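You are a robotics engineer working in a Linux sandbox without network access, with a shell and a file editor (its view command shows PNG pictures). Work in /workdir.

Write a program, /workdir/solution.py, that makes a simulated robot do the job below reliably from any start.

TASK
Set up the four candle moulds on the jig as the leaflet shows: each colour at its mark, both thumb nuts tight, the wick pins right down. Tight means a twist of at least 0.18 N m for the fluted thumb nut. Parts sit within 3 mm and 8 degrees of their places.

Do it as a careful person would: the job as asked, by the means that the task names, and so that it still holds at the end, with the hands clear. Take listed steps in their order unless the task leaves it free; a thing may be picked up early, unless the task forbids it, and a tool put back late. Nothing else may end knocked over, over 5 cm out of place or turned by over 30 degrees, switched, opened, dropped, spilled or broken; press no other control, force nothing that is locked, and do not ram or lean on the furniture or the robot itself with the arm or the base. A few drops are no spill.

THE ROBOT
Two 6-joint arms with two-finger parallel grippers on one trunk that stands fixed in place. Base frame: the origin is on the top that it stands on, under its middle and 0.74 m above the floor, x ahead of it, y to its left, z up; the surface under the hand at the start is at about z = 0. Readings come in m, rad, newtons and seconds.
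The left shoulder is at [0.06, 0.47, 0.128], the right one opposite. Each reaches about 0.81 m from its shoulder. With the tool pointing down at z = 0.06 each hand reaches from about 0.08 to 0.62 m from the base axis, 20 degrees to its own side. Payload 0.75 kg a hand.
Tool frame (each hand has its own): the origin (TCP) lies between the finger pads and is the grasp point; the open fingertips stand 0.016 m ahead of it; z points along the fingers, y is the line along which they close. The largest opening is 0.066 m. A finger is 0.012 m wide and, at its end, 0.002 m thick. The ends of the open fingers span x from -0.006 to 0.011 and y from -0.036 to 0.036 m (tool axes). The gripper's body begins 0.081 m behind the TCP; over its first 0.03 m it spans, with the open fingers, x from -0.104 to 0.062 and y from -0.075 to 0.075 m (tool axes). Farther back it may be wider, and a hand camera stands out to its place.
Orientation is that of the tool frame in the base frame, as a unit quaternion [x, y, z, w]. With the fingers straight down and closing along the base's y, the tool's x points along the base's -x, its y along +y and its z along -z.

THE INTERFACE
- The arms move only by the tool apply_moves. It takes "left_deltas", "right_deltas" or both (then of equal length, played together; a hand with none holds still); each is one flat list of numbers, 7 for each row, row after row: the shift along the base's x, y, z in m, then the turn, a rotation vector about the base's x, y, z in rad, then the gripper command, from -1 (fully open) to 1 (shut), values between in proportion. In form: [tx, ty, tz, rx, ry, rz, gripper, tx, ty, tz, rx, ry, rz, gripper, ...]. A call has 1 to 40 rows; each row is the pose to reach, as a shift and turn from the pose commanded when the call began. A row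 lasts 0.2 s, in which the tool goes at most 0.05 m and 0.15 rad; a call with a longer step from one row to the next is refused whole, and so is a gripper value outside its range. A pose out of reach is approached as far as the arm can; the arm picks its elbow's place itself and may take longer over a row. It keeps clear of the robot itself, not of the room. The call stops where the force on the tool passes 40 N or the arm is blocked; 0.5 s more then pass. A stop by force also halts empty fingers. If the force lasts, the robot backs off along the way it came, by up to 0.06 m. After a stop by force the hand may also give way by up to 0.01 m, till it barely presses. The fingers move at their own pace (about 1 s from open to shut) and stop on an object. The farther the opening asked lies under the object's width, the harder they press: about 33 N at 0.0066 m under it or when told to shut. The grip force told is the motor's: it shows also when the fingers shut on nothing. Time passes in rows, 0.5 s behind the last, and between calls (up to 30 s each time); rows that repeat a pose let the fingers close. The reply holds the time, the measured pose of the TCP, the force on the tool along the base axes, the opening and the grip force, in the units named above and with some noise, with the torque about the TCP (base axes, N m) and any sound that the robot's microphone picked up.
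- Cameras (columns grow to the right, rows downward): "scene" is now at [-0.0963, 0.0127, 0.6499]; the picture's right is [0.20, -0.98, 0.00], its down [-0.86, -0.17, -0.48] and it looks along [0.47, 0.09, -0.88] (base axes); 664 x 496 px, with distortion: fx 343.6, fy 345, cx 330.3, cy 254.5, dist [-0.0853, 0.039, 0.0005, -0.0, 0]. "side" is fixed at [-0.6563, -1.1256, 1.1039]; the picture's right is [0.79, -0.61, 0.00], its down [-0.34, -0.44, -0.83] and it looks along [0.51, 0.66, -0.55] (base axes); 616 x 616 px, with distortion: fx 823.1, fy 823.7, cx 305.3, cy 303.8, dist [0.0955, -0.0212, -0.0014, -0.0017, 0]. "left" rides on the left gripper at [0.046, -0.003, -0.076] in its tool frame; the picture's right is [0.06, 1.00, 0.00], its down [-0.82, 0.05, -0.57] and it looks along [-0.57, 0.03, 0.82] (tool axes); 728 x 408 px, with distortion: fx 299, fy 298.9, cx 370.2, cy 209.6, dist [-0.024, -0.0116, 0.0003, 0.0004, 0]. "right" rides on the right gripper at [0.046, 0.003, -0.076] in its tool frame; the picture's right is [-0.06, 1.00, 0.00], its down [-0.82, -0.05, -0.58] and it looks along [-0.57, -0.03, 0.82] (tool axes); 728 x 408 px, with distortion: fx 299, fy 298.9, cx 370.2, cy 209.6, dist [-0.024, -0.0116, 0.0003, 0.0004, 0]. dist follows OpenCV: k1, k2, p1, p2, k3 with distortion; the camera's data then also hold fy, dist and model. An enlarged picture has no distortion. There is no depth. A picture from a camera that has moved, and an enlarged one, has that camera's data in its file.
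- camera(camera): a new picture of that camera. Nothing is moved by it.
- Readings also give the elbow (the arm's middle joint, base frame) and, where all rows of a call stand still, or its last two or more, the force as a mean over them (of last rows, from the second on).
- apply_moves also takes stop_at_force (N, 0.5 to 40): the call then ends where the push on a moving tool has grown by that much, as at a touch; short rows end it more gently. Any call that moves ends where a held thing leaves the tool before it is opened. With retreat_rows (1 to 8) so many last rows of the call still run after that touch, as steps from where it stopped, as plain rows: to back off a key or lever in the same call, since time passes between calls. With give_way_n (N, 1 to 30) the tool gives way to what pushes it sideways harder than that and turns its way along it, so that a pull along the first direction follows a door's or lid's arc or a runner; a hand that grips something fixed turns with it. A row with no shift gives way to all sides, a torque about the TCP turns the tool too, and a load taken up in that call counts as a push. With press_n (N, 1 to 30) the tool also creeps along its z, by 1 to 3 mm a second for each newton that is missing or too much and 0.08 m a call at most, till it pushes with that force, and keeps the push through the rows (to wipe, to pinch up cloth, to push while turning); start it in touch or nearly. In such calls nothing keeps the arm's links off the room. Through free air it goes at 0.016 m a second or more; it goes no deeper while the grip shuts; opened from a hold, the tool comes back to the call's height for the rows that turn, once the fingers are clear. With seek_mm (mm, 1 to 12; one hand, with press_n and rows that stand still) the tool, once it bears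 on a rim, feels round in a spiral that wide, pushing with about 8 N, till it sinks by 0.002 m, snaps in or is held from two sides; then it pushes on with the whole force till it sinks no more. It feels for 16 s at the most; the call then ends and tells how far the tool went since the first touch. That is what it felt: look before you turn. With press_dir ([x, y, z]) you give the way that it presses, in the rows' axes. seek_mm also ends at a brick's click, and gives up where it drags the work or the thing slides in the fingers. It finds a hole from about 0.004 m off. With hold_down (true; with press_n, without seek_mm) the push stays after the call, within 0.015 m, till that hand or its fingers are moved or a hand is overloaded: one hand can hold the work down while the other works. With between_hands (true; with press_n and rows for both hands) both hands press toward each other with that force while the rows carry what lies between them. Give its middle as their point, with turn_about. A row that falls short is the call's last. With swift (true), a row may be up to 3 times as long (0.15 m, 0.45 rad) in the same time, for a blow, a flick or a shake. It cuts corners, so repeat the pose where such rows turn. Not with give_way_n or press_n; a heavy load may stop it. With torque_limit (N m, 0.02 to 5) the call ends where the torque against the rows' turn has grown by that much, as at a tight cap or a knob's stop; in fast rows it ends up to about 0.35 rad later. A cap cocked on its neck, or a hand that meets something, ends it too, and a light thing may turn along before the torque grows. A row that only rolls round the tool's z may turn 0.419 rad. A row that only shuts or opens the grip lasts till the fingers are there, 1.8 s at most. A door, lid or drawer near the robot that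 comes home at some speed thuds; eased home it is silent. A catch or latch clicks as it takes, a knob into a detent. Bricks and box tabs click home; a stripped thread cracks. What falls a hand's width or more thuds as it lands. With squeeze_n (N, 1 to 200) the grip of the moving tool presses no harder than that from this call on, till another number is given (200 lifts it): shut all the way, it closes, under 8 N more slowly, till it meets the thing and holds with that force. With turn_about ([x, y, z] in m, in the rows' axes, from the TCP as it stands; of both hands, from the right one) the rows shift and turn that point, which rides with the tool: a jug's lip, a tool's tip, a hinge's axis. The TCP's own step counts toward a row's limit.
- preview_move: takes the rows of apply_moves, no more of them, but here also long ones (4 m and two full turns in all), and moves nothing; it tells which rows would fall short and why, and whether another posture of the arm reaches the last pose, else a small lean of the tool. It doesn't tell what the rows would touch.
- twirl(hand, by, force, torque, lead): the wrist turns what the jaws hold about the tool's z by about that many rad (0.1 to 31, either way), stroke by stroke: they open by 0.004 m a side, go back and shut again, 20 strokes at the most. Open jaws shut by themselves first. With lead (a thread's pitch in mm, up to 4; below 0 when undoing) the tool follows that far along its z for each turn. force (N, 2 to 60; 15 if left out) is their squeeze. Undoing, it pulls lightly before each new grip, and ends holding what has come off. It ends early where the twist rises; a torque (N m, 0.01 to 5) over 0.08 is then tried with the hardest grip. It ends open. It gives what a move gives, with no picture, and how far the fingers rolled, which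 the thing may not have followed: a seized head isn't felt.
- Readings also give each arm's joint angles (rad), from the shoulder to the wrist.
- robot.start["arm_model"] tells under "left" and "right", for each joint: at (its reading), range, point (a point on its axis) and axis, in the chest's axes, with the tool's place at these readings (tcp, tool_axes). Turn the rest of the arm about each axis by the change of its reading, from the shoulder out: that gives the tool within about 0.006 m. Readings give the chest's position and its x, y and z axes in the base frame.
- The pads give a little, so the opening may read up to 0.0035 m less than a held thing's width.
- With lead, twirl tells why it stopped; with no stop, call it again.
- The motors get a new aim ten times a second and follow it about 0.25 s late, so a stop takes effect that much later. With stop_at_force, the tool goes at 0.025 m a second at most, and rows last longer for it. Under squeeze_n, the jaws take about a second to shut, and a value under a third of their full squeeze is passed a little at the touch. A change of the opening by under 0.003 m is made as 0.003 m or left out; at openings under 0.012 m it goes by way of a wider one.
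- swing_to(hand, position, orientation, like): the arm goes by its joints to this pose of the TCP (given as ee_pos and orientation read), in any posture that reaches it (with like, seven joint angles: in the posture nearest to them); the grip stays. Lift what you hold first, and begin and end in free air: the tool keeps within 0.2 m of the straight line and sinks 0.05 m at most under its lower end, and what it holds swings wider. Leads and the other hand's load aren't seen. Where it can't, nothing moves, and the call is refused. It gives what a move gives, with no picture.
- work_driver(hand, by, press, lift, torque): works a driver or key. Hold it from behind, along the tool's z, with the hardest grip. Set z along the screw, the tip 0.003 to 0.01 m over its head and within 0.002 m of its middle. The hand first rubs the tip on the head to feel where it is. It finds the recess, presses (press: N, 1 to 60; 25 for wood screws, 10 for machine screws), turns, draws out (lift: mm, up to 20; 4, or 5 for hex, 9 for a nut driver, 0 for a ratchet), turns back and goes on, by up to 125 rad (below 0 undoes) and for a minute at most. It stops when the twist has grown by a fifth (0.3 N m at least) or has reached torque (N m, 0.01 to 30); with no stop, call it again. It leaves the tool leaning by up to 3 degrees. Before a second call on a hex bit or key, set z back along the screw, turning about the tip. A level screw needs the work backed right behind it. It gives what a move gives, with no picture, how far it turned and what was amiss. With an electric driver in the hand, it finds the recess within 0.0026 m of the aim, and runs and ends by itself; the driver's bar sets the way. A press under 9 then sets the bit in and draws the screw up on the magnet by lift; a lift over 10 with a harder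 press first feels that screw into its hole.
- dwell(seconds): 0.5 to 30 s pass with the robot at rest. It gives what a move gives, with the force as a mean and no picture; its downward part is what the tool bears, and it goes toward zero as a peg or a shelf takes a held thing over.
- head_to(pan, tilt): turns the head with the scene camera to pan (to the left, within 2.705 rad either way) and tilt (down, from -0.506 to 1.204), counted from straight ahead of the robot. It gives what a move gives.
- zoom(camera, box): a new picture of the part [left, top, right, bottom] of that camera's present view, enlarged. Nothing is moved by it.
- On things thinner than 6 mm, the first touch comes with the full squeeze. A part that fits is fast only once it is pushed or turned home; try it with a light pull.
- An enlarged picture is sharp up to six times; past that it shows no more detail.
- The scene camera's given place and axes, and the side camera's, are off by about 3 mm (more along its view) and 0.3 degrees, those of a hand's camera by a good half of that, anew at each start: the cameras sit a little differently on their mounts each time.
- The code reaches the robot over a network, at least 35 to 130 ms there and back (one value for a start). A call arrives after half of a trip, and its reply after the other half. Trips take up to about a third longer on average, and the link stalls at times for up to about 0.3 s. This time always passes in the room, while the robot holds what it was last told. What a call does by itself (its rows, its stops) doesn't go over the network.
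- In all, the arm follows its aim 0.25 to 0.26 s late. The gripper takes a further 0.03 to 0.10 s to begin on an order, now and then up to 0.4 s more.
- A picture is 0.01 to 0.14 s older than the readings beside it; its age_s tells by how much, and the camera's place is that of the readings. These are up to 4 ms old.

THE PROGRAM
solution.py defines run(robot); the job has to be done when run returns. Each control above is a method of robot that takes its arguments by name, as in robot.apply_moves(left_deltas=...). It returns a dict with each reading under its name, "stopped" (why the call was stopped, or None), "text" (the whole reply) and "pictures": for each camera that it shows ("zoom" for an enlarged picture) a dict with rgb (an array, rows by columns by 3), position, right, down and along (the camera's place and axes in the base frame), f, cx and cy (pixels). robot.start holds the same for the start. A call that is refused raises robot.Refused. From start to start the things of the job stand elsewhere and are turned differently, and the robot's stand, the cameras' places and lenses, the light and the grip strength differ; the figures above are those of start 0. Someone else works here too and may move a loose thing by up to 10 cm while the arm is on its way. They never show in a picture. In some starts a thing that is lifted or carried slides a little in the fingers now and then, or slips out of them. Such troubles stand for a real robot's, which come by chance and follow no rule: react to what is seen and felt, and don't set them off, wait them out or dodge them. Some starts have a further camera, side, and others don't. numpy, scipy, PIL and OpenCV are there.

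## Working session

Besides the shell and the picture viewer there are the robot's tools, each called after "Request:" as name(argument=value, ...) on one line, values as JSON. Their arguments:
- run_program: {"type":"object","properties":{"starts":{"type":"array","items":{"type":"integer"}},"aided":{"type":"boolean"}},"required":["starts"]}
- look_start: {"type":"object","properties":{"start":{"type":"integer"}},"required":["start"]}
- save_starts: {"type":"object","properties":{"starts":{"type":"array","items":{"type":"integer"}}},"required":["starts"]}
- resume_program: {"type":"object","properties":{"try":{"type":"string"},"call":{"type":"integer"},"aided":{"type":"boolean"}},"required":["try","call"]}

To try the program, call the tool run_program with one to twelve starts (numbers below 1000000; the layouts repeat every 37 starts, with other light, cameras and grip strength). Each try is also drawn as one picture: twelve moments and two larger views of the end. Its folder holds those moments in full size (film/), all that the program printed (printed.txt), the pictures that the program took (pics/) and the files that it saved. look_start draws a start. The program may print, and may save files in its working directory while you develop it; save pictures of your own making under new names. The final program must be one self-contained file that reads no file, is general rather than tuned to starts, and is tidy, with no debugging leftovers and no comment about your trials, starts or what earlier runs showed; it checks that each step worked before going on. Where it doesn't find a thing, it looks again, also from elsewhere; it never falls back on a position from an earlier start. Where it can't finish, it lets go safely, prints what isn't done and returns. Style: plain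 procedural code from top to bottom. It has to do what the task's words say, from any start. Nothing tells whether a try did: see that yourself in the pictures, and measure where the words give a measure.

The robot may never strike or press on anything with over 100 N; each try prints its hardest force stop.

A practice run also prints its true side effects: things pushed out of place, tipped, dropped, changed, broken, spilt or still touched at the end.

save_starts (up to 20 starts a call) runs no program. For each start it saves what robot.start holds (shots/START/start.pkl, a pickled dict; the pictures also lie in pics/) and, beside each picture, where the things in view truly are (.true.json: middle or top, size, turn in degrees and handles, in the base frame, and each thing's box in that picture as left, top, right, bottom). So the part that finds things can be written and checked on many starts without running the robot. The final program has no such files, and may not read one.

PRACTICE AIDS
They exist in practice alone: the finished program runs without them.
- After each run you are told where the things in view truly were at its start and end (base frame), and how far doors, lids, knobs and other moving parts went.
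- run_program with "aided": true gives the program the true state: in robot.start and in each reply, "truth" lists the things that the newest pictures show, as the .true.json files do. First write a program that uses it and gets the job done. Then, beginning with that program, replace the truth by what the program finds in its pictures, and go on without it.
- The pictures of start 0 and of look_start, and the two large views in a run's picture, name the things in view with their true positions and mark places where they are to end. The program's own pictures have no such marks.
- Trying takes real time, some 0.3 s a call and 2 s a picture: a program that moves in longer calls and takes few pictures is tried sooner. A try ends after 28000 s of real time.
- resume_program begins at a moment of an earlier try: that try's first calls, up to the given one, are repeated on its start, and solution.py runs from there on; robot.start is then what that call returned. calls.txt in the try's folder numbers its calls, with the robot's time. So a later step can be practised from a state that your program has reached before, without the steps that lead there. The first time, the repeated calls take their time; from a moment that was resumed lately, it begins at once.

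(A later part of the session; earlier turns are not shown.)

Request:
run_program(starts=[0,2,3,4,6,10,11,12,13,14,16,18])

```text
start 0: the program ran to its end; ended at 343 s after 284 calls; force stops 0; side effects: none; picture: runs/016_start0/film.png
truly, at the start (base frame, m): round mould seal middle [0.285, -0.281, 0.004], turned 40.0 degrees; round mould tube middle [0.304, 0.281, 0.035], turned -120.0 degrees; round centring cap middle [0.062, 0.192, 0.012], turned 61.0 degrees; wick pin middle [0.376, -0.201, 0.058], turned -90.0 degrees; square mould seal middle [0.468, -0.245, 0.004], turned -125.0 degrees; square mould tube middle [0.388, 0.373, 0.035], turned -93.0 degrees; square centring cap middle [0.149, -0.009, 0.012], turned -102.0 degrees; wick pin middle [0.376, -0.241, 0.058], turned -90.0 degrees; hexagonal mould seal middle [0.477, 0.457, 0.004], turned -72.0 degrees; hexagonal mould tube middle [0.117, 0.323, 0.035], turned -162.0 degrees; hexagonal centring cap middle [0.15, -0.26, 0.012], turned 178.0 degrees; wick pin middle [0.376, -0.281, 0.058], turned -90.0 degrees; octagonal mould seal middle [0.234, 0.487, 0.004], turned 46.0 degrees; octagonal mould tube middle [0.131, 0.086, 0.035], turned 87.0 degrees; octagonal centring cap middle [0.473, -0.366, 0.012], turned -22.0 degrees; wick pin middle [0.376, -0.321, 0.058], turned -90.0 degrees
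truly, at the end (base frame, m): round mould seal middle [0.285, -0.281, 0.004], turned 40.0 degrees; round mould tube middle [0.304, 0.281, 0.035], turned -120.0 degrees; round centring cap middle [0.062, 0.192, 0.012], turned 61.0 degrees; wick pin middle [0.376, -0.201, 0.058], turned -90.0 degrees; square mould seal middle [0.24, 0.088, 0.02], turned -90.0 degrees; square mould tube middle [0.388, 0.373, 0.035], turned -93.0 degrees; square centring cap middle [0.149, -0.009, 0.012], turned -102.0 degrees; wick pin middle [0.376, -0.241, 0.058], turned -90.0 degrees; hexagonal mould seal middle [0.239, 0.012, 0.02], turned -150.0 degrees; hexagonal mould tube middle [0.117, 0.323, 0.035], turned -162.0 degrees; hexagonal centring cap middle [0.15, -0.26, 0.012], turned 178.0 degrees; wick pin middle [0.376, -0.281, 0.058], turned -90.0 degrees; octagonal mould seal middle [0.207, 0.435, 0.004], turned 50.0 degrees; octagonal mould tube middle [0.131, 0.086, 0.035], turned 87.0 degrees; octagonal centring cap middle [0.473, -0.366, 0.012], turned -22.0 degrees; wick pin middle [0.376, -0.321, 0.058], turned -90.0 degrees
100 Trouble: the purple seal is not where it was.
126 Trouble: the fingers have not closed on the purple seal.
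141 Trouble: the purple seal is not to be found.
152 Trouble: the purple seal is not to be found.
163 Trouble: the purple seal is not to be found.
174 Trouble: the purple seal is not to be found.
185 Trouble: the purple seal is not to be found.
196 Trouble: the purple seal is not to be found.
207 Trouble: the purple seal is not to be found.
218 Trouble: the purple seal is not to be found.
229 Trouble: the purple seal is not to be found.
240 Trouble: the purple seal is not to be found.
251 Trouble: the purple seal is not to be found.
262 Trouble: the purple seal is not to be found.
273 Trouble: the purple seal is not to be found.
284 Trouble: the purple seal is not to be found.
284 Not done: pink seal, purple seal, pink tube, teal tube, yellow tube, purple tube, pink cap, teal cap, yellow c
t 341

start 2: the program ran to its end; ended at 1216 s after 1050 calls; force stops 0; side effects: none; picture: runs/016_start2/film.png
truly, at the start (base frame, m): round mould seal middle [0.361, -0.532, 0.004], turned -24.0 degrees; round mould tube middle [0.609, 0.191, 0.035], turned -161.0 degrees; round centring cap middle [0.407, 0.041, 0.012], turned -162.0 degrees; wick pin middle [0.426, -0.351, 0.058], turned -90.0 degrees; square mould seal middle [0.028, -0.26, 0.004], turned -39.0 degrees; square mould tube middle [0.453, 0.335, 0.035], turned -19.0 degrees; square centring cap middle [0.172, 0.065, 0.012], turned -135.0 degrees; wick pin middle [0.426, -0.391, 0.058], turned -90.0 degrees; hexagonal mould seal middle [0.309, 0.171, 0.004], turned 32.0 degrees; hexagonal mould tube middle [0.492, 0.173, 0.035], turned -125.0 degrees; hexagonal centring cap middle [0.133, -0.177, 0.012], turned 40.0 degrees; wick pin middle [0.426, -0.431, 0.058], turned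 -90.0 degrees; octagonal mould seal middle [0.135, -0.07, 0.004], turned -79.0 degrees; octagonal mould tube middle [0.406, 0.15, 0.035], turned -75.0 degrees; octagonal centring cap middle [0.521, -0.304, 0.012], turned -8.0 degrees; wick pin middle [0.426, -0.471, 0.058], turned -90.0 degrees
truly, at the end (base frame, m): round mould seal middle [0.291, 0.028, 0.02], turned -49.0 degrees; round mould tube middle [0.29, 0.028, 0.059], turned 166.0 degrees; round centring cap middle [0.29, 0.028, 0.1], turned -177.0 degrees; wick pin middle [0.426, -0.351, 0.058], turned -90.0 degrees; square mould seal middle [0.29, -0.062, 0.02], turned -91.0 degrees; square mould tube middle [0.29, -0.062, 0.059], turned -91.0 degrees; square centring cap middle [0.291, -0.062, 0.099], turned -91.0 degrees; wick pin middle [0.426, -0.391, 0.058], turned -90.0 degrees; hexagonal mould seal middle [0.29, -0.137, 0.02], turned 30.0 degrees; hexagonal mould tube middle [0.29, -0.138, 0.059], turned 90.0 degrees; hexagonal centring cap middle [0.29, -0.137, 0.1], turned 30.0 degrees; wick pin middle [0.296, -0.091, 0.118], turned 174.0 degrees; octagonal mould seal middle [0.29, -0.228, 0.02], turned -91.0 degrees; octagonal mould tube middle [0.29, -0.228, 0.059], turned -136.0 degrees; octagonal centring cap middle [0.29, -0.228, 0.099], turned -136.0 degrees; wick pin middle [0.29, 0.028, 0.076], turned -29.0 degrees
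81 Trouble: the purple seal is not where it was.
845 Trouble: the pin is not to be found.
856 Trouble: the pin is not to be found.
867 Trouble: the pin is not to be found.
878 Trouble: the pin is not to be found.
933 Trouble: the right arm was stopped: stopped in row 12 (right hand): the held thing left the tool; the commande
934 Trouble: the pin has slipped out of the fingers.
951 Trouble: the pin is not to be found.
962 Trouble: the pin is not to be found.
973 Trouble: the pin is not to be found.
984 Trouble: the pin is not to be found.
995 Trouble: the pin is not to be found.
1006 Trouble: the pin is not to be found.
1017 Trouble: the pin is not to be found.
1028 Trouble: the pin is not to be found.
1039 Trouble: the pin is not to be found.
1050 Trouble: the pin is not to be found.
1050 Not done: teal pin, yellow pin, purple pin.
t 1214

start 3: the program ran to its end; ended at 1298 s after 1107 calls; force stops 1, the hardest at 49 N; side effects: none; picture: runs/016_start3/film.png
truly, at the start (base frame, m): round mould seal middle [0.036, -0.121, 0.004], turned 133.0 degrees; round mould tube middle [0.169, 0.166, 0.035], turned -93.0 degrees; round centring cap middle [0.457, 0.027, 0.012], turned 57.0 degrees; wick pin middle [0.376, -0.301, 0.058], turned -90.0 degrees; square mould seal middle [0.284, -0.299, 0.004], turned -4.0 degrees; square mould tube middle [0.24, 0.213, 0.035], turned 95.0 degrees; square centring cap middle [0.396, 0.162, 0.012], turned -136.0 degrees; wick pin middle [0.376, -0.341, 0.058], turned -90.0 degrees; hexagonal mould seal middle [0.565, 0.335, 0.004], turned 26.0 degrees; hexagonal mould tube middle [0.2, 0.294, 0.035], turned -173.0 degrees; hexagonal centring cap middle [0.426, -0.488, 0.012], turned -97.0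 degrees; wick pin middle [0.376, -0.381, 0.058], turned -90.0 degrees; octagonal mould seal middle [0.401, 0.249, 0.004], turned -139.0 degrees; octagonal mould tube middle [0.29, 0.389, 0.035], turned 147.0 degrees; octagonal centring cap middle [0.449, -0.138, 0.012], turned -138.0 degrees; wick pin middle [0.376, -0.421, 0.058], turned -90.0 degrees
truly, at the end (base frame, m): round mould seal middle [0.241, 0.078, 0.02], turned 162.0 degrees; round mould tube middle [0.24, 0.077, 0.059], turned -80.0 degrees; round centring cap middle [0.24, 0.078, 0.1], turned 42.0 degrees; wick pin middle [0.24, 0.077, 0.076], turned -43.0 degrees; square mould seal middle [0.24, -0.011, 0.02], turned 90.0 degrees; square mould tube middle [0.24, -0.012, 0.059], turned 90.0 degrees; square centring cap middle [0.24, -0.013, 0.099], turned -180.0 degrees; wick pin middle [0.376, -0.341, 0.058], turned -90.0 degrees; hexagonal mould seal middle [0.24, -0.089, 0.02], turned -30.0 degrees; hexagonal mould tube middle [0.24, -0.088, 0.059], turned 150.0 degrees; hexagonal centring cap middle [0.24, -0.088, 0.099], turned -30.0 degrees; wick pin middle [0.376, -0.381, 0.058], turned -90.0 degrees; octagonal mould seal middle [0.24, -0.178, 0.02], turned 180.0 degrees; octagonal mould tube middle [0.24, -0.178, 0.059], turned 90.0 degrees; octagonal centring cap middle [0.24, -0.177, 0.1], turned 180.0 degrees; wick pin middle [0.376, -0.421, 0.058], turned -90.0 degrees
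628 Trouble: the right arm was stopped: stopped in row 4 (right hand): the force on the tool passed its limit at 4
923 Trouble: the pin is not to be found.
934 Trouble: the pin is not to be found.
945 Trouble: the pin is not to be found.
956 Trouble: the pin is not to be found.
967 Trouble: the pin is not to be found.
980 Trouble: the pin is not where it was.
1011 Trouble: the right arm does not reach that far.
1012 Trouble: there is no place to put the pin down.
1013 Trouble: there is no place to put the pin down.
1014 Trouble: there is no place to put the pin down.
1030 Trouble: the pin is not to be found.
1041 Trouble: the pin is not to be found.
1052 Trouble: the pin is not to be found.
1063 Trouble: the pin is not to be found.
1074 Trouble: the pin is not to be found.
1085 Trouble: the pin is not to be found.
1096 Trouble: the pin is not to be found.
1107 Trouble: the pin is not to be found.
1107 Not done: pink pin, teal pin, yellow pin, purple pin.
t 1297

start 4: the program ran to its end; ended at 237 s after 234 calls; force stops 0; side effects: none; picture: runs/016_start4/film.png
truly, at the start (base frame, m): round mould seal middle [0.512, -0.299, 0.004], turned -147.0 degrees; round mould tube middle [0.27, 0.37, 0.035], turned -81.0 degrees; round centring cap middle [0.163, 0.172, 0.012], turned 67.0 degrees; wick pin middle [0.426, -0.151, 0.058], turned -90.0 degrees; square mould seal middle [0.06, -0.133, 0.004], turned 104.0 degrees; square mould tube middle [0.351, 0.495, 0.035], turned 148.0 degrees; square centring cap middle [0.361, 0.591, 0.012], turned 120.0 degrees; wick pin middle [0.426, -0.191, 0.058], turned -90.0 degrees; hexagonal mould seal middle [0.468, 0.223, 0.004], turned -111.0 degrees; hexagonal mould tube middle [0.145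, 0.075, 0.035], turned 131.0 degrees; hexagonal centring cap middle [0.131, -0.076, 0.012], turned -178.0 degrees; wick pin middle [0.426, -0.231, 0.058], turned -90.0 degrees; octagonal mould seal middle [0.495, 0.502, 0.004], turned 146.0 degrees; octagonal mould tube middle [0.376, 0.41, 0.035], turned 98.0 degrees; octagonal centring cap middle [0.226, -0.288, 0.012], turned -34.0 degrees; wick pin middle [0.426, -0.271, 0.058], turned -90.0 degrees
truly, at the end (base frame, m): round mould seal middle [0.512, -0.299, 0.004], turned -147.0 degrees; round mould tube middle [0.27, 0.37, 0.035], turned -81.0 degrees; round centring cap middle [0.163, 0.172, 0.012], turned 67.0 degrees; wick pin middle [0.426, -0.151, 0.058], turned -90.0 degrees; square mould seal middle [0.29, 0.136, 0.03], turned -90.0 degrees; square mould tube middle [0.351, 0.495, 0.035], turned 148.0 degrees; square centring cap middle [0.361, 0.591, 0.012], turned 120.0 degrees; wick pin middle [0.426, -0.191, 0.058], turned -90.0 degrees; hexagonal mould seal middle [0.468, 0.223, 0.004], turned -111.0 degrees; hexagonal mould tube middle [0.145, 0.075, 0.035], turned 131.0 degrees; hexagonal centring cap middle [0.131, -0.076, 0.012], turned -178.0 degrees; wick pin middle [0.426, -0.231, 0.058], turned -90.0 degrees; octagonal mould seal middle [0.495, 0.502, 0.004], turned 146.0 degrees; octagonal mould tube middle [0.376, 0.41, 0.035], turned 98.0 degrees; octagonal centring cap middle [0.226, -0.288, 0.012], turned -34.0 degrees; wick pin middle [0.426, -0.271, 0.058], turned -90.0 degrees
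66 Trouble: the teal seal does not sit in its place.
80 Trouble: the teal seal is not to be found.
91 Trouble: the teal seal is not to be found.
102 Trouble: the teal seal is not to be found.
113 Trouble: the teal seal is not to be found.
124 Trouble: the teal seal is not to be found.
135 Trouble: the teal seal is not to be found.
146 Trouble: the teal seal is not to be found.
157 Trouble: the teal seal is not to be found.
168 Trouble: the teal seal is not to be found.
179 Trouble: the teal seal is not to be found.
190 Trouble: the teal seal is not to be found.
201 Trouble: the teal seal is not to be found.
212 Trouble: the teal seal is not to be found.
223 Trouble: the teal seal is not to be found.
234 Trouble: the teal seal is not to be found.
234 Not done: pink seal, teal seal, yellow seal, purple seal, pink tube, teal tube, yellow tube, purple tube, pink
t 236

start 6: the program ran to its end; ended at 651 s after 585 calls; force stops 0; side effects: none; picture: runs/016_start6/film.png
truly, at the start (base frame, m): round mould seal middle [0.075, 0.129, 0.004], turned 0.0 degrees; round mould tube middle [0.236, 0.646, 0.035], turned 8.0 degrees; round centring cap middle [0.439, 0.688, 0.012], turned -94.0 degrees; wick pin middle [0.426, -0.051, 0.058], turned -90.0 degrees; square mould seal middle [0.227, -0.092, 0.004], turned -40.0 degrees; square mould tube middle [0.489, 0.552, 0.035], turned 145.0 degrees; square centring cap middle [0.208, 0.412, 0.012], turned -176.0 degrees; wick pin middle [0.426, -0.091, 0.058], turned -90.0 degrees; hexagonal mould seal middle [0.269, 0.517, 0.004], turned 72.0 degrees; hexagonal mould tube middle [0.487, 0.17, 0.035], turned 68.0 degrees; hexagonal centring cap middle [0.263, -0.209, 0.012], turned 115.0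 degrees; wick pin middle [0.426, -0.131, 0.058], turned -90.0 degrees; octagonal mould seal middle [0.104, 0.278, 0.004], turned 48.0 degrees; octagonal mould tube middle [0.403, 0.289, 0.035], turned 173.0 degrees; octagonal centring cap middle [0.559, -0.104, 0.012], turned 134.0 degrees; wick pin middle [0.426, -0.171, 0.058], turned -90.0 degrees
truly, at the end (base frame, m): round mould seal middle [0.29, 0.328, 0.02], turned -2.0 degrees; round mould tube middle [0.289, 0.328, 0.059], turned -97.0 degrees; round centring cap middle [0.29, 0.328, 0.099], turned -169.0 degrees; wick pin middle [0.426, -0.051, 0.058], turned -90.0 degrees; square mould seal middle [0.29, 0.238, 0.02], turned -180.0 degrees; square mould tube middle [0.29, 0.238, 0.059], turned 0.0 degrees; square centring cap middle [0.29, 0.237, 0.099], turned 90.0 degrees; wick pin middle [0.426, -0.091, 0.058], turned -90.0 degrees; hexagonal mould seal middle [0.29, 0.162, 0.02], turned -30.0 degrees; hexagonal mould tube middle [0.29, 0.162, 0.059], turned 90.0 degrees; hexagonal centring cap middle [0.29, 0.162, 0.099], turned 150.0 degrees; wick pin middle [0.426, -0.131, 0.058], turned -90.0 degrees; octagonal mould seal middle [0.29, 0.072, 0.02], turned -135.0 degrees; octagonal mould tube middle [0.29, 0.072, 0.059], turned 90.0 degrees; octagonal centring cap middle [0.29, 0.072, 0.099], turned 135.0 degrees; wick pin middle [0.426, -0.171, 0.058], turned -90.0 degrees
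419 Trouble: no hand gets at a bar.
431 Trouble: no hand gets at a bar.
442 Trouble: no hand gets at a bar.
453 Trouble: no hand gets at a bar.
464 Trouble: no hand gets at a bar.
475 Trouble: no hand gets at a bar.
486 Trouble: no hand gets at a bar.
497 Trouble: no hand gets at a bar.
508 Trouble: no hand gets at a bar.
519 Trouble: no hand gets at a bar.
530 Trouble: no hand gets at a bar.
541 Trouble: no hand gets at a bar.
552 Trouble: no hand gets at a bar.
563 Trouble: no hand gets at a bar.
574 Trouble: no hand gets at a bar.
585 Trouble: no hand gets at a bar.
585 Not done: right bar, left nut, right nut, pink pin, teal pin, yellow pin, purple pin.
t 650

start 10: the program ran to its end; ended at 671 s after 590 calls; force stops 0; side effects: none; picture: runs/016_start10/film.png
truly, at the start (base frame, m): round mould seal middle [0.11, -0.061, 0.004], turned 161.0 degrees; round mould tube middle [0.513, 0.143, 0.035], turned 95.0 degrees; round centring cap middle [0.153, 0.598, 0.012], turned 4.0 degrees; wick pin middle [0.426, -0.051, 0.058], turned -90.0 degrees; square mould seal middle [0.528, -0.243, 0.004], turned -164.0 degrees; square mould tube middle [0.529, 0.508, 0.035], turned -147.0 degrees; square centring cap middle [0.491, 0.375, 0.012], turned -168.0 degrees; wick pin middle [0.426, -0.091, 0.058], turned -90.0 degrees; hexagonal mould seal middle [0.306, 0.673, 0.004], turned 117.0 degrees; hexagonal mould tube middle [0.382, 0.525, 0.035], turned 41.0 degrees; hexagonal centring cap middle [0.238, -0.087, 0.012], turned 179.0 degrees; wick pin middle [0.426, -0.131, 0.058], turned -90.0 degrees; octagonal mould seal middle [0.325, 0.42, 0.004], turned -164.0 degrees; octagonal mould tube middle [0.405, 0.344, 0.035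], turned 37.0 degrees; octagonal centring cap middle [0.151, 0.083, 0.012], turned 18.0 degrees; wick pin middle [0.426, -0.171, 0.058], turned -90.0 degrees
truly, at the end (base frame, m): round mould seal middle [0.29, 0.328, 0.02], turned -97.0 degrees; round mould tube middle [0.29, 0.328, 0.059], turned -161.0 degrees; round centring cap middle [0.291, 0.328, 0.099], turned -100.0 degrees; wick pin middle [0.426, -0.051, 0.058], turned -90.0 degrees; square mould seal middle [0.29, 0.238, 0.02], turned 90.0 degrees; square mould tube middle [0.29, 0.238, 0.059], turned 90.0 degrees; square centring cap middle [0.291, 0.238, 0.099], turned 180.0 degrees; wick pin middle [0.426, -0.091, 0.058], turned -90.0 degrees; hexagonal mould seal middle [0.29, 0.162, 0.02], turned 30.0 degrees; hexagonal mould tube middle [0.29, 0.162, 0.059], turned -30.0 degrees; hexagonal centring cap middle [0.291, 0.162, 0.099], turned -150.0 degrees; wick pin middle [0.426, -0.131, 0.058], turned -90.0 degrees; octagonal mould seal middle [0.29, 0.071, 0.02], turned -135.0 degrees; octagonal mould tube middle [0.29, 0.072, 0.059], turned -45.0 degrees; octagonal centring cap middle [0.291, 0.072, 0.099], turned 45.0 degrees; wick pin middle [0.426, -0.171, 0.058], turned -90.0 degrees
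141 Trouble: the teal seal is not where it was.
435 Trouble: no hand gets at a bar.
447 Trouble: no hand gets at a bar.
458 Trouble: no hand gets at a bar.
469 Trouble: no hand gets at a bar.
480 Trouble: no hand gets at a bar.
491 Trouble: no hand gets at a bar.
502 Trouble: no hand gets at a bar.
513 Trouble: no hand gets at a bar.
524 Trouble: no hand gets at a bar.
535 Trouble: no hand gets at a bar.
546 Trouble: no hand gets at a bar.
557 Trouble: no hand gets at a bar.
568 Trouble: no hand gets at a bar.
579 Trouble: no hand gets at a bar.
590 Trouble: no hand gets at a bar.
590 Not done: right bar, left nut, right nut, pink pin, teal pin, yellow pin, purple pin.
t 669

start 11: the program ran to its end; ended at 1106 s after 945 calls; force stops 0; side effects: none; picture: runs/016_start11/film.png
truly, at the start (base frame, m): round mould seal middle [0.179, -0.228, 0.004], turned 154.0 degrees; round mould tube middle [0.139, 0.089, 0.035], turned -85.0 degrees; round centring cap middle [0.256, 0.358, 0.012], turned -93.0 degrees; wick pin middle [0.426, -0.201, 0.058], turned -90.0 degrees; square mould seal middle [0.535, -0.408, 0.004], turned -146.0 degrees; square mould tube middle [0.122, 0.285, 0.035], turned 96.0 degrees; square centring cap middle [0.454, 0.313, 0.012], turned -103.0 degrees; wick pin middle [0.426, -0.241, 0.058], turned -90.0 degrees; hexagonal mould seal middle [0.445, 0.43, 0.004], turned -84.0 degrees; hexagonal mould tube middle [0.511, 0.162, 0.035], turned -17.0 degrees; hexagonal centring cap middle [0.564, -0.204, 0.012], turned 115.0 degrees; wick pin middle [0.426, -0.281, 0.058], turned -90.0 degrees; octagonal mould seal middle [0.396, 0.24, 0.004], turned 8.0 degrees; octagonal mould tube middle [0.301, 0.285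, 0.035], turned -100.0 degrees; octagonal centring cap middle [0.162, -0.047, 0.012], turned -5.0 degrees; wick pin middle [0.426, -0.321, 0.058], turned -90.0 degrees
truly, at the end (base frame, m): round mould seal middle [0.29, 0.178, 0.02], turned -175.0 degrees; round mould tube middle [0.29, 0.177, 0.059], turned -85.0 degrees; round centring cap middle [0.29, 0.178, 0.099], turned -124.0 degrees; wick pin middle [0.426, -0.201, 0.058], turned -90.0 degrees; square mould seal middle [0.29, 0.088, 0.02], turned -90.0 degrees; square mould tube middle [0.29, 0.087, 0.059], turned 90.0 degrees; square centring cap middle [0.29, 0.088, 0.099], turned -180.0 degrees; wick pin middle [0.426, -0.241, 0.058], turned -90.0 degrees; hexagonal mould seal middle [0.29, 0.011, 0.02], turned -150.0 degrees; hexagonal mould tube middle [0.29, 0.012, 0.059], turned -150.0 degrees; hexagonal centring cap middle [0.29, 0.013, 0.099], turned 150.0 degrees; wick pin middle [0.426, -0.281, 0.058], turned -90.0 degrees; octagonal mould seal middle [0.29, -0.078, 0.02], turned -45.0 degrees; octagonal mould tube middle [0.29, -0.078, 0.059], turned 45.0 degrees; octagonal centring cap middle [0.29, -0.078, 0.1], turned -45.0 degrees; wick pin middle [0.426, -0.321, 0.058], turned -90.0 degrees
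780 Trouble: the pin is not to be found.
791 Trouble: the pin is not to be found.
802 Trouble: the pin is not to be found.
813 Trouble: the pin is not to be found.
824 Trouble: the pin is not to be found.
835 Trouble: the pin is not to be found.
846 Trouble: the pin is not to be found.
857 Trouble: the pin is not to be found.
868 Trouble: the pin is not to be found.
879 Trouble: the pin is not to be found.
890 Trouble: the pin is not to be found.
901 Trouble: the pin is not to be found.
912 Trouble: the pin is not to be found.
923 Trouble: the pin is not to be found.
934 Trouble: the pin is not to be found.
945 Trouble: the pin is not to be found.
945 Not done: pink pin, teal pin, yellow pin, purple pin.
t 1105

start 12: the program ran to its end; ended at 566 s after 467 calls; force stops 0; side effects: none; picture: runs/016_start12/film.png
truly, at the start (base frame, m): round mould seal middle [0.303, -0.402, 0.004], turned 79.0 degrees; round mould tube middle [0.455, 0.118, 0.035], turned 139.0 degrees; round centring cap middle [0.568, 0.323, 0.012], turned 9.0 degrees; wick pin middle [0.426, -0.251, 0.058], turned -90.0 degrees; square mould seal middle [0.155, -0.323, 0.004], turned 45.0 degrees; square mould tube middle [0.345, 0.382, 0.035], turned 107.0 degrees; square centring cap middle [0.366, 0.13, 0.012], turned -1.0 degrees; wick pin middle [0.426, -0.291, 0.058], turned -90.0 degrees; hexagonal mould seal middle [0.127, 0.025, 0.004], turned 20.0 degrees; hexagonal mould tube middle [0.08, 0.261, 0.035], turned -119.0 degrees; hexagonal centring cap middle [0.319, -0.236, 0.012], turned -21.0 degrees; wick pin middle [0.426, -0.331, 0.058], turned -90.0 degrees; octagonal mould seal middle [0.172, 0.218, 0.004], turned -150.0 degrees; octagonal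 mould tube middle [0.52, 0.016, 0.035], turned 150.0 degrees; octagonal centring cap middle [0.569, -0.355, 0.012], turned 178.0 degrees; wick pin middle [0.426, -0.371, 0.058], turned -90.0 degrees
truly, at the end (base frame, m): round mould seal middle [0.29, 0.128, 0.02], turned -146.0 degrees; round mould tube middle [0.291, 0.128, 0.059], turned 122.0 degrees; round centring cap middle [0.568, 0.323, 0.012], turned 9.0 degrees; wick pin middle [0.426, -0.251, 0.058], turned -90.0 degrees; square mould seal middle [0.29, 0.039, 0.02], turned 0.0 degrees; square mould tube middle [0.29, 0.038, 0.059], turned 0.0 degrees; square centring cap middle [0.366, 0.13, 0.012], turned -1.0 degrees; wick pin middle [0.426, -0.291, 0.058], turned -90.0 degrees; hexagonal mould seal middle [0.29, -0.038, 0.02], turned 30.0 degrees; hexagonal mould tube middle [0.29, -0.038, 0.059], turned -90.0 degrees; hexagonal centring cap middle [0.319, -0.236, 0.012], turned -21.0 degrees; wick pin middle [0.426, -0.331, 0.058], turned -90.0 degrees; octagonal mould seal middle [0.29, -0.127, 0.02], turned 180.0 degrees; octagonal mould tube middle [0.51, 0.025, 0.022], turned 91.0 degrees; octagonal centring cap middle [0.569, -0.355, 0.012], turned 178.0 degrees; wick pin middle [0.426, -0.371, 0.058], turned -90.0 degrees
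143 Trouble: the pink seal is not where it was.
306 Trouble: the left arm was stopped: stopped in row 5 (left hand): the held thing left the tool; the commanded p
307 Trouble: the purple tube has slipped out of the fingers.
324 Trouble: the purple tube is not to be found.
335 Trouble: the purple tube is not to be found.
346 Trouble: the purple tube is not to be found.
357 Trouble: the purple tube is not to be found.
368 Trouble: the purple tube is not to be found.
379 Trouble: the purple tube is not to be found.
390 Trouble: the purple tube is not to be found.
401 Trouble: the purple tube is not to be found.
412 Trouble: the purple tube is not to be found.
423 Trouble: the purple tube is not to be found.
434 Trouble: the purple tube is not to be found.
445 Trouble: the purple tube is not to be found.
456 Trouble: the purple tube is not to be found.
467 Trouble: the purple tube is not to be found.
467 Not done: purple tube, pink cap, teal cap, yellow cap, purple cap, left bar, right bar, left nut, right nut, p
t 565

start 13: the program ran to its end; ended at 204 s after 207 calls; force stops 0; side effects: none; picture: runs/016_start13/film.png
truly, at the start (base frame, m): round mould seal middle [0.307, -0.25, 0.004], turned 156.0 degrees; round mould tube middle [0.16, 0.171, 0.035], turned -151.0 degrees; round centring cap middle [0.429, 0.525, 0.012], turned 105.0 degrees; wick pin middle [0.376, -0.101, 0.058], turned -90.0 degrees; square mould seal middle [0.019, 0.105, 0.004], turned -167.0 degrees; square mould tube middle [0.174, 0.335, 0.019], turned -55.0 degrees; square centring cap middle [0.349, 0.501, 0.012], turned -151.0 degrees; wick pin middle [0.376, -0.141, 0.058], turned -90.0 degrees; hexagonal mould seal middle [0.238, 0.406, 0.004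], turned 19.0 degrees; hexagonal mould tube middle [0.129, 0.292, 0.035], turned 108.0 degrees; hexagonal centring cap middle [0.139, -0.213, 0.012], turned -91.0 degrees; wick pin middle [0.376, -0.181, 0.058], turned -90.0 degrees; octagonal mould seal middle [0.44, 0.297, 0.004], turned 60.0 degrees; octagonal mould tube middle [0.35, 0.428, 0.035], turned 10.0 degrees; octagonal centring cap middle [0.247, -0.132, 0.012], turned 120.0 degrees; wick pin middle [0.376, -0.221, 0.058], turned -90.0 degrees
truly, at the end (base frame, m): round mould seal middle [0.307, -0.25, 0.004], turned 156.0 degrees; round mould tube middle [0.16, 0.171, 0.035], turned -151.0 degrees; round centring cap middle [0.429, 0.525, 0.012], turned 105.0 degrees; wick pin middle [0.376, -0.101, 0.058], turned -90.0 degrees; square mould seal middle [0.085, 0.039, 0.004], turned 160.0 degrees; square mould tube middle [0.174, 0.335, 0.019], turned -55.0 degrees; square centring cap middle [0.349, 0.501, 0.012], turned -151.0 degrees; wick pin middle [0.376, -0.141, 0.058], turned -90.0 degrees; hexagonal mould seal middle [0.238, 0.406, 0.004], turned 19.0 degrees; hexagonal mould tube middle [0.129, 0.292, 0.035], turned 108.0 degrees; hexagonal centring cap middle [0.139, -0.213, 0.012], turned -91.0 degrees; wick pin middle [0.376, -0.181, 0.058], turned -90.0 degrees; octagonal mould seal middle [0.44, 0.297, 0.004], turned 60.0 degrees; octagonal mould tube middle [0.35, 0.428, 0.035], turned 10.0 degrees; octagonal centring cap middle [0.247, -0.132, 0.012], turned 120.0 degrees; wick pin middle [0.376, -0.221, 0.058], turned -90.0 degrees
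35 Trouble: the left arm was stopped: stopped in row 15 (left hand): the held thing left the tool; the commanded 
36 Trouble: the teal seal has slipped out of the fingers.
53 Trouble: the teal seal is not to be found.
64 Trouble: the teal seal is not to be found.
75 Trouble: the teal seal is not to be found.
86 Trouble: the teal seal is not to be found.
97 Trouble: the teal seal is not to be found.
108 Trouble: the teal seal is not to be found.
119 Trouble: the teal seal is not to be found.
130 Trouble: the teal seal is not to be found.
141 Trouble: the teal seal is not to be found.
152 Trouble: the teal seal is not to be found.
163 Trouble: the teal seal is not to be found.
174 Trouble: the teal seal is not to be found.
185 Trouble: the teal seal is not to be found.
196 Trouble: the teal seal is not to be found.
207 Trouble: the teal seal is not to be found.
207 Not done: pink seal, teal seal, yellow seal, purple seal, pink tube, teal tube, yellow tube, purple tube, pink
t 203

start 14: the program ran to its end; ended at 1047 s after 969 calls; force stops 0; side effects: none; picture: runs/016_start14/film.png
truly, at the start (base frame, m): round mould seal middle [0.136, -0.248, 0.004], turned -160.0 degrees; round mould tube middle [0.325, 0.225, 0.035], turned -141.0 degrees; round centring cap middle [0.497, 0.042, 0.012], turned 162.0 degrees; wick pin middle [0.426, -0.251, 0.058], turned -90.0 degrees; square mould seal middle [0.324, -0.372, 0.004], turned 91.0 degrees; square mould tube middle [0.394, 0.314, 0.035], turned -18.0 degrees; square centring cap middle [0.321, 0.482, 0.012], turned -47.0 degrees; wick pin middle [0.426, -0.291, 0.058], turned -90.0 degrees; hexagonal mould seal middle [0.155, 0.19, 0.004], turned 71.0 degrees; hexagonal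 mould tube middle [0.615, 0.312, 0.035], turned -150.0 degrees; hexagonal centring cap middle [0.483, -0.44, 0.012], turned 50.0 degrees; wick pin middle [0.426, -0.331, 0.058], turned -90.0 degrees; octagonal mould seal middle [0.237, 0.367, 0.004], turned -87.0 degrees; octagonal mould tube middle [0.14, 0.077, 0.035], turned 129.0 degrees; octagonal centring cap middle [0.113, -0.05, 0.012], turned 170.0 degrees; wick pin middle [0.426, -0.371, 0.058], turned -90.0 degrees
truly, at the end (base frame, m): round mould seal middle [0.29, 0.127, 0.02], turned -34.0 degrees; round mould tube middle [0.29, 0.127, 0.059], turned -155.0 degrees; round centring cap middle [0.29, 0.127, 0.099], turned 162.0 degrees; wick pin middle [0.426, -0.251, 0.058], turned -90.0 degrees; square mould seal middle [0.29, 0.038, 0.02], turned 180.0 degrees; square mould tube middle [0.29, 0.038, 0.059], turned -90.0 degrees; square centring cap middle [0.29, 0.038, 0.099], turned 180.0 degrees; wick pin middle [0.426, -0.291, 0.058], turned -90.0 degrees; hexagonal mould seal middle [0.29, -0.039, 0.02], turned 90.0 degrees; hexagonal mould tube middle [0.29, -0.038, 0.059], turned 150.0 degrees; hexagonal centring cap middle [0.291, -0.038, 0.1], turned 90.0 degrees; wick pin middle [0.426, -0.331, 0.058], turned -90.0 degrees; octagonal mould seal middle [0.29, -0.128, 0.02], turned -135.0 degrees; octagonal mould tube middle [0.29, -0.128, 0.059], turned 90.0 degrees; octagonal centring cap middle [0.291, -0.128, 0.099], turned 135.0 degrees; wick pin middle [0.426, -0.371, 0.058], turned -90.0 degrees
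296 Trouble: the purple tube is not where it was.
812 Trouble: the right nut does not get tight.
826 Trouble: the nut is not to be found.
837 Trouble: the nut is not to be found.
848 Trouble: the nut is not to be found.
859 Trouble: the nut is not to be found.
870 Trouble: the nut is not to be found.
881 Trouble: the nut is not to be found.
892 Trouble: the nut is not to be found.
903 Trouble: the nut is not to be found.
914 Trouble: the nut is not to be found.
925 Trouble: the nut is not to be found.
936 Trouble: the nut is not to be found.
947 Trouble: the nut is not to be found.
958 Trouble: the nut is not to be found.
969 Trouble: the nut is not to be found.
969 Not done: left nut, right nut, pink pin, teal pin, yellow pin, purple pin.
t 1046

start 16: the program ran to its end; ended at 1140 s after 946 calls; force stops 0; side effects: none; picture: runs/016_start16/film.png
truly, at the start (base frame, m): round mould seal middle [0.163, -0.362, 0.004], turned -62.0 degrees; round mould tube middle [0.099, 0.209, 0.035], turned -78.0 degrees; round centring cap middle [0.413, 0.456, 0.012], turned 161.0 degrees; wick pin middle [0.376, -0.201, 0.058], turned -90.0 degrees; square mould seal middle [0.431, -0.311, 0.004], turned 163.0 degrees; square mould tube middle [0.375, 0.559, 0.035], turned 45.0 degrees; square centring cap middle [0.177, 0.382, 0.012], turned -36.0 degrees; wick pin middle [0.376, -0.241, 0.058], turned -90.0 degrees; hexagonal mould seal middle [0.272, 0.383, 0.004], turned 170.0 degrees; hexagonal mould tube middle [0.133, -0.002, 0.035], turned -61.0 degrees; hexagonal centring cap middle [0.241, -0.225, 0.012], turned -75.0 degrees; wick pin middle [0.376, -0.281, 0.058], turned -90.0 degrees; octagonal mould seal middle [0.399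, 0.305, 0.004], turned 41.0 degrees; octagonal mould tube middle [0.324, 0.484, 0.035], turned -90.0 degrees; octagonal centring cap middle [0.138, -0.081, 0.012], turned -173.0 degrees; wick pin middle [0.376, -0.321, 0.058], turned -90.0 degrees
truly, at the end (base frame, m): round mould seal middle [0.241, 0.178, 0.02], turned -123.0 degrees; round mould tube middle [0.241, 0.178, 0.059], turned -78.0 degrees; round centring cap middle [0.241, 0.177, 0.1], turned 100.0 degrees; wick pin middle [0.241, 0.012, 0.076], turned 132.0 degrees; square mould seal middle [0.24, 0.088, 0.02], turned 90.0 degrees; square mould tube middle [0.24, 0.088, 0.059], turned -90.0 degrees; square centring cap middle [0.24, 0.087, 0.099], turned -90.0 degrees; wick pin middle [0.376, -0.241, 0.058], turned -90.0 degrees; hexagonal mould seal middle [0.24, 0.012, 0.02], turned 150.0 degrees; hexagonal mould tube middle [0.24, 0.012, 0.059], turned -30.0 degrees; hexagonal centring cap middle [0.241, 0.012, 0.1], turned -90.0 degrees; wick pin middle [0.376, -0.281, 0.058], turned -90.0 degrees; octagonal mould seal middle [0.24, -0.079, 0.02], turned 135.0 degrees; octagonal mould tube middle [0.24, -0.078, 0.059], turned 179.0 degrees; octagonal centring cap middle [0.24, -0.078, 0.099], turned 180.0 degrees; wick pin middle [0.376, -0.321, 0.058], turned -90.0 degrees
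778 Trouble: the yellow pin does not sit in its place.
792 Trouble: the pin is not to be found.
803 Trouble: the pin is not to be found.
814 Trouble: the pin is not to be found.
825 Trouble: the pin is not to be found.
836 Trouble: the pin is not to be found.
847 Trouble: the pin is not to be found.
858 Trouble: the pin is not to be found.
869 Trouble: the pin is not to be found.
880 Trouble: the pin is not to be found.
891 Trouble: the pin is not to be found.
902 Trouble: the pin is not to be found.
913 Trouble: the pin is not to be found.
924 Trouble: the pin is not to be found.
935 Trouble: the pin is not to be found.
946 Trouble: the pin is not to be found.
946 Not done: pink pin, teal pin, yellow pin, purple pin.
t 1138

start 18: the program ran to its end; ended at 707 s after 616 calls; force stops 0; side effects: none; picture: runs/016_start18/film.png
truly, at the start (base frame, m): round mould seal middle [0.375, -0.177, 0.004], turned -122.0 degrees; round mould tube middle [0.452, 0.024, 0.035], turned -79.0 degrees; round centring cap middle [0.041, 0.255, 0.012], turned -172.0 degrees; wick pin middle [0.376, -0.251, 0.058], turned -90.0 degrees; square mould seal middle [0.551, -0.321, 0.004], turned 157.0 degrees; square mould tube middle [0.409, 0.142, 0.035], turned -105.0 degrees; square centring cap middle [0.126, 0.077, 0.012], turned -4.0 degrees; wick pin middle [0.376, -0.291, 0.058], turned -90.0 degrees; hexagonal mould seal middle [0.278, 0.305, 0.004], turned -61.0 degrees; hexagonal mould tube middle [0.36, 0.368, 0.035], turned 84.0 degrees; hexagonal centring cap middle [0.468, -0.274, 0.012], turned 142.0 degrees; wick pin middle [0.376, -0.331, 0.058], turned -90.0 degrees; octagonal mould seal middle [0.556, 0.293, 0.004], turned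 -13.0 degrees; octagonal mould tube middle [0.21, 0.43, 0.035], turned 87.0 degrees; octagonal centring cap middle [0.127, -0.08, 0.012], turned -150.0 degrees; wick pin middle [0.376, -0.371, 0.058], turned -90.0 degrees
truly, at the end (base frame, m): round mould seal middle [0.241, 0.128, 0.02], turned -128.0 degrees; round mould tube middle [0.241, 0.128, 0.059], turned -96.0 degrees; round centring cap middle [0.241, 0.127, 0.099], turned -143.0 degrees; wick pin middle [0.376, -0.251, 0.058], turned -90.0 degrees; square mould seal middle [0.239, 0.038, 0.02], turned -90.0 degrees; square mould tube middle [0.24, 0.038, 0.059], turned 180.0 degrees; square centring cap middle [0.24, 0.037, 0.099], turned 0.0 degrees; wick pin middle [0.376, -0.291, 0.058], turned -90.0 degrees; hexagonal mould seal middle [0.241, -0.038, 0.02], turned -90.0 degrees; hexagonal mould tube middle [0.24, -0.038, 0.059], turned 31.0 degrees; hexagonal centring cap middle [0.241, -0.038, 0.099], turned 151.0 degrees; wick pin middle [0.376, -0.331, 0.058], turned -90.0 degrees; octagonal mould seal middle [0.24, -0.128, 0.02], turned 180.0 degrees; octagonal mould tube middle [0.24, -0.128, 0.059], turned -180.0 degrees; octagonal centring cap middle [0.241, -0.128, 0.099], turned -180.0 degrees; wick pin middle [0.376, -0.371, 0.058], turned -90.0 degrees
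444 Trouble: the bar is not where it was.
460 Trouble: the bar is not where it was.
473 Trouble: the bar is not to be found.
484 Trouble: the bar is not to be found.
495 Trouble: the bar is not to be found.
506 Trouble: the bar is not to be found.
517 Trouble: the bar is not to be found.
528 Trouble: the bar is not to be found.
539 Trouble: the bar is not to be found.
550 Trouble: the bar is not to be found.
561 Trouble: the bar is not to be found.
572 Trouble: the bar is not to be found.
583 Trouble: the bar is not to be found.
594 Trouble: the bar is not to be found.
605 Trouble: the bar is not to be found.
616 Trouble: the bar is not to be found.
616 Not done: right bar, left nut, right nut, pink pin, teal pin, yellow pin, purple pin.
t 706
```

```bash
cd /workdir/runs; cat > ../dev/lg.sh <<'EOF'
#!/bin/bash
# lg.sh run from to [width]
grep -v -e relax -e ' travel ' -e PRINT /workdir/runs/$1/out.txt | sed 's/  */ /g; s/ left / L /; s/ right / R /; s/\[ /[/g; s/take_bearings/bear/; s/check_held/held/; s/set_fingers/fing/' | awk -v a=$2 -v b=$3 '$1>=a && $1<=b' | sed -E 's/(-?[0-9]+\.[0-9])[0-9]/\1/g2' | cut -c1-${4:-150}
EOF
chmod +x ../dev/lg.sh; for s in 0 2 3 4 6 10 11 12 13 14 16 18; do echo -n "$s: "; grep survey 016_start$s/out.txt | sed 's/.*missing//; s/head.*//' | uniq -c | tr -s ' \n' ' ' | tr -d "'" | cut -c1-230; echo; done; ../dev/lg.sh 016_start0 95 127
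```

```text
0:  1 [pin] 1 [] 14 [purple seal] 

2:  3 [pin] 1 [] 6 [pin] 1 [] 1 [pin] 1 [pin, pin] 1 [pin] 7 [pin, pin] 

3:  2 [] 1 [pin] 2 [] 6 [pin] 2 [] 4 [pin] 2 [pin, pin] 2 [pin] 

4:  1 [pin, pin, pin] 1 [teal seal, pin, pin] 4 [teal seal] 1 [teal seal, pin] 1 [teal seal] 1 [teal seal, pin, pin] 1 [teal seal, pin] 4 [teal seal, pin, pin] 1 [teal seal, pin] 1 [teal seal, pin, pin] 

6:  4 [] 1 [pin] 2 [] 1 [pin] 1 [] 2 [pin] 3 [] 5 [pin] 

10:  1 [pin, pin, pin] 1 [] 1 [pin] 16 [] 

11:  1 [pin, pin, pin] 2 [pin, pin] 1 [] 17 [pin] 

12:  1 [pin, pin] 2 [pin] 4 [purple tube] 1 [purple tube, pin] 9 [purple tube] 

13:  1 [] 15 [teal seal] 

14:  2 [pin, pin, pin] 2 [pin, pin] 1 [pin] 1 [pin, pin] 1 [nut, pin, pin] 1 [nut, pin] 1 [nut] 2 [nut, pin, pin] 1 [nut, pin] 1 [nut, pin, pin] 1 [nut, pin] 3 [nut, pin, pin] 1 [nut, pin] 1 [nut] 1 [nut, pin] 

16:  6 [] 15 [pin] 

18:  1 [] 1 [pin] 3 [] 14 [bar] 

 95 164 bear L 0.85 [-0.0 0.2 0.2 0.0 -0.0 0.0]
 95 164 measure L yellow seal 0.89/1 arm [0.0 -0.0 -0.0 0. 0. -0. ] part [242.8 9.4 16. ] -150.1 1.3
 95 164 sits True
 95 164 ===== purple seal -> purple seal L 5.15 tilt 8.0 cant 0.0 head 0.8 20.0 at [238.2 484.3 0. ] to [243.2 -80.7 16. ]
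 98 176 measure L purple seal 0.91/1 arm [0.9 0.5 -2.8 0.0 0.2 -0.0] part [236.1 481.0 -0.0] -88.9 0.0
 99 178 glide L moved [1.5 -5.16 -31.9] off [-0.8 -0.4 -0.1 -0. -0.0 0.2] F [0.4, 0.3, 7.4] w 21.5
100 178 measure L purple seal 0.14/1 arm [-0.1 -0.1 0.3 -0.0 -0.0 0. ] part [236.1 481.0 -0.0] -88.9 0.0
100 178 TROUBLE Trouble('the purple seal is not where it was')
112 184 survey missing [] head [2.17 -3.3 -2.3 0.3 0.0 0. ]
112 184 ===== purple seal -> purple seal L 5.46 tilt 8.0 cant 0.0 head -40.2 20.0 at [211.0 432.6 0. ] to [243.2 -80.7 16. ]
115 201 measure L purple seal 0.95/1 arm [-0.1 -0.6 0.4 -0.1 0.0 0.0] part [211.0 433.8 0.4] -130.3 0.0
116 202 glide L moved [3.55 -1.2 -26.8] off [-0.2 0.5 7.7 -0.0 -0.2 -0.1] F [-0.5, 1.6, 7.9] w 21.5
117 202 measure L purple seal 0.93/1 arm [0.0 0.0 0.5 0.0 -0.0 -0.0] part [211.0 433.9 0.4] -130.2 0.0
118 204 glide L moved [-0.55 -0.5 -0.7] off [-2.2 1.2 21.2 -0.0 -0.1 -0.4] F [3.3, 2.0, 1.5] w 21.5
119 205 glide L moved [-7.18 0.1 2.7 ] off [-8.3 0.4 14.0 -0.1 1.4 0.1] F [0.7, 0.4, -10.3] w 21.5
120 206 glide L moved [5.6 -0.23 1.0] off [-3.8 1.1 24.9 -0.2 0.0 -0.1] F [-2.4, 0.8, 7.7] w 21.5
121 207 glide L moved [-6.76 -0.9 1.4] off [-9.5 -0.6 16.5 -0.3 1.5 -0.1] F [3.7, 0.8, -8.2] w 21.5
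122 209 glide L moved [3.08 -0.2 1.0] off [-7.5 -0. 27.5 -0.2 0.6 -0.2] F [-1.6, 0.8, 6.7] w 21.5
123 210 glide L moved [-7.34 0.4 1.9 ] off [-13.7 -0.4 19.5 -0.1 2.1 -0.4] F [1.9, -1.2, -9.6] w 21.5
124 211 glide L moved [5.06 0.5 -0.3] off [-9.7 1.0 29.0 -0.2 0.9 -0.4] F [-1.2, -1.5, 7.7] w 21.5
126 214 fing L 0.00 w 0.0 N 0.0 moved [-10.6 -1.0 26.0 -0.4 1.5 -0.3 ]
126 214 TROUBLE Trouble('the fingers have not closed on the purple seal')
```

```bash
cd /workdir/runs; ../dev/lg.sh 016_start4 44 67
```

```text
 44 73 held L 0.95/1 change [0.2 -0. -0.2 0.1 0.6 0.0] foot [2.6 20.1 27.2] axis [-15.9 1.1 -55.0]
 44 73 bear L 0.76 [0.0 -0.0 0.1 0.0 0.1 -0.0]
 44 73 look_ahead teal seal held off [1.51 -0.1 27.7 -0.7 -0.0 0.0]
 45 75 glide L moved [-1.52 -1.2 -11.8] off [-0.0 -1.1 0.9 -0.3 -0.2 -0.2] F [1.8, -0.6, 5.4] w 6.4
 45 75 enter True
 47 77 fing L 14.00 w 14.4 N 0.0 moved [0. -0. 0.1 -0.0 -0.0 0. ]
 50 81 bear L 0.81 [0.3 -0.3 -0.1 -0.0 -0.0 -0.0]
 51 83 glide L moved [-1.35 0.2 -13.2 ] off [0.3 -1.2 0.1 -0.2 0. -0.1] F [0.9, -1.8, 4.2] w 36.4
 52 85 glide L moved [1.6 -4.86 -5.8] off [1.9 -6.1 15.3 -1.9 -1.0 0.3 ] F [1.8, -5.1, 26.1] w 36.8
 53 86 glide L moved [-1.54 7.5 17.4] off [0.3 1.4 -0.2 -0.0 -0.0 0.0] F [-0.5, -1.1, -6.5] w 36.4
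 54 86 bear L 0.84 [-0. 0.2 0.2 -0.0 0. 0.0]
 55 87 glide L moved [-0.7 -0.9 -11.46] off [-0.3 0.7 0.5 0.0 0.0 -0.0] F [0.4, 0.2, 3.2] w 36.4
 56 90 glide L moved [2.84 -7.9 -7.3] off [2.5 -7.2 17.1 -2.4 -1.2 0.1] F [-2.7, -0.6, 24.7] w 37.2
 57 91 glide L moved [-1.78 8.0 18.3] off [0.7 0.7 -0.5 -0.0 0.0 0.1] F [-0.1, -0.5, -6.9] w 36.4
 58 91 bear L 0.86 [-0.0 -0.0 -0.0 -0.0 0.0 0.0]
 59 92 glide L moved [-0.16 -1.1 -11.7] off [0.4 -0.5 -0.2 -0.1 -0.0 0.0] F [1.4, -0.7, 4.6] w 36.4
 60 94 glide L moved [1.56 -8.8 -7.5] off [2.0 -9.3 20.2 -2.8 -1.4 0.0] F [-2.3, -0.4, 26.9] w 37.2
 61 96 glide L moved [-1.74 10.0 19.5] off [0.2 0.7 -0.2 0.0 0.0 0.1] F [-0.7, 0.4, -5.6] w 36.4
 62 96 bear L 0.86 [0.0 -0.0 -0.0 -0.0 -0.0 0.0]
 63 97 glide L moved [-0.9 0.04 -11.2] off [-0.5 0.6 0.4 0.1 -0.1 0.0] F [0.2, 0.3, 4.4] w 36.4
 64 99 glide L moved [2.65 -9.4 -8.3] off [2.0 -8.8 20.1 -2.6 -1.3 0.1] F [-3.5, -1.4, 27.8] w 37.2
 65 101 glide L moved [-0.56 9.6 19.0] off [1.5 0.8 -0.8 0.2 -0.1 -0.0] F [0.2, 0.5, -5.9] w 36.4
 65 101 press_seal left
 66 101 bear L 0.83 [-0.1 0.1 0.0 -0. 0.0 0. ]
 66 101 measure L teal seal 0.47/1 arm [-0. -0. -0. 0. -0. 0.] part [290.4 139.3 16. ] -0.2 0.0
 66 101 sits False
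 66 101 TROUBLE Trouble('the teal seal does not sit in its place')
```

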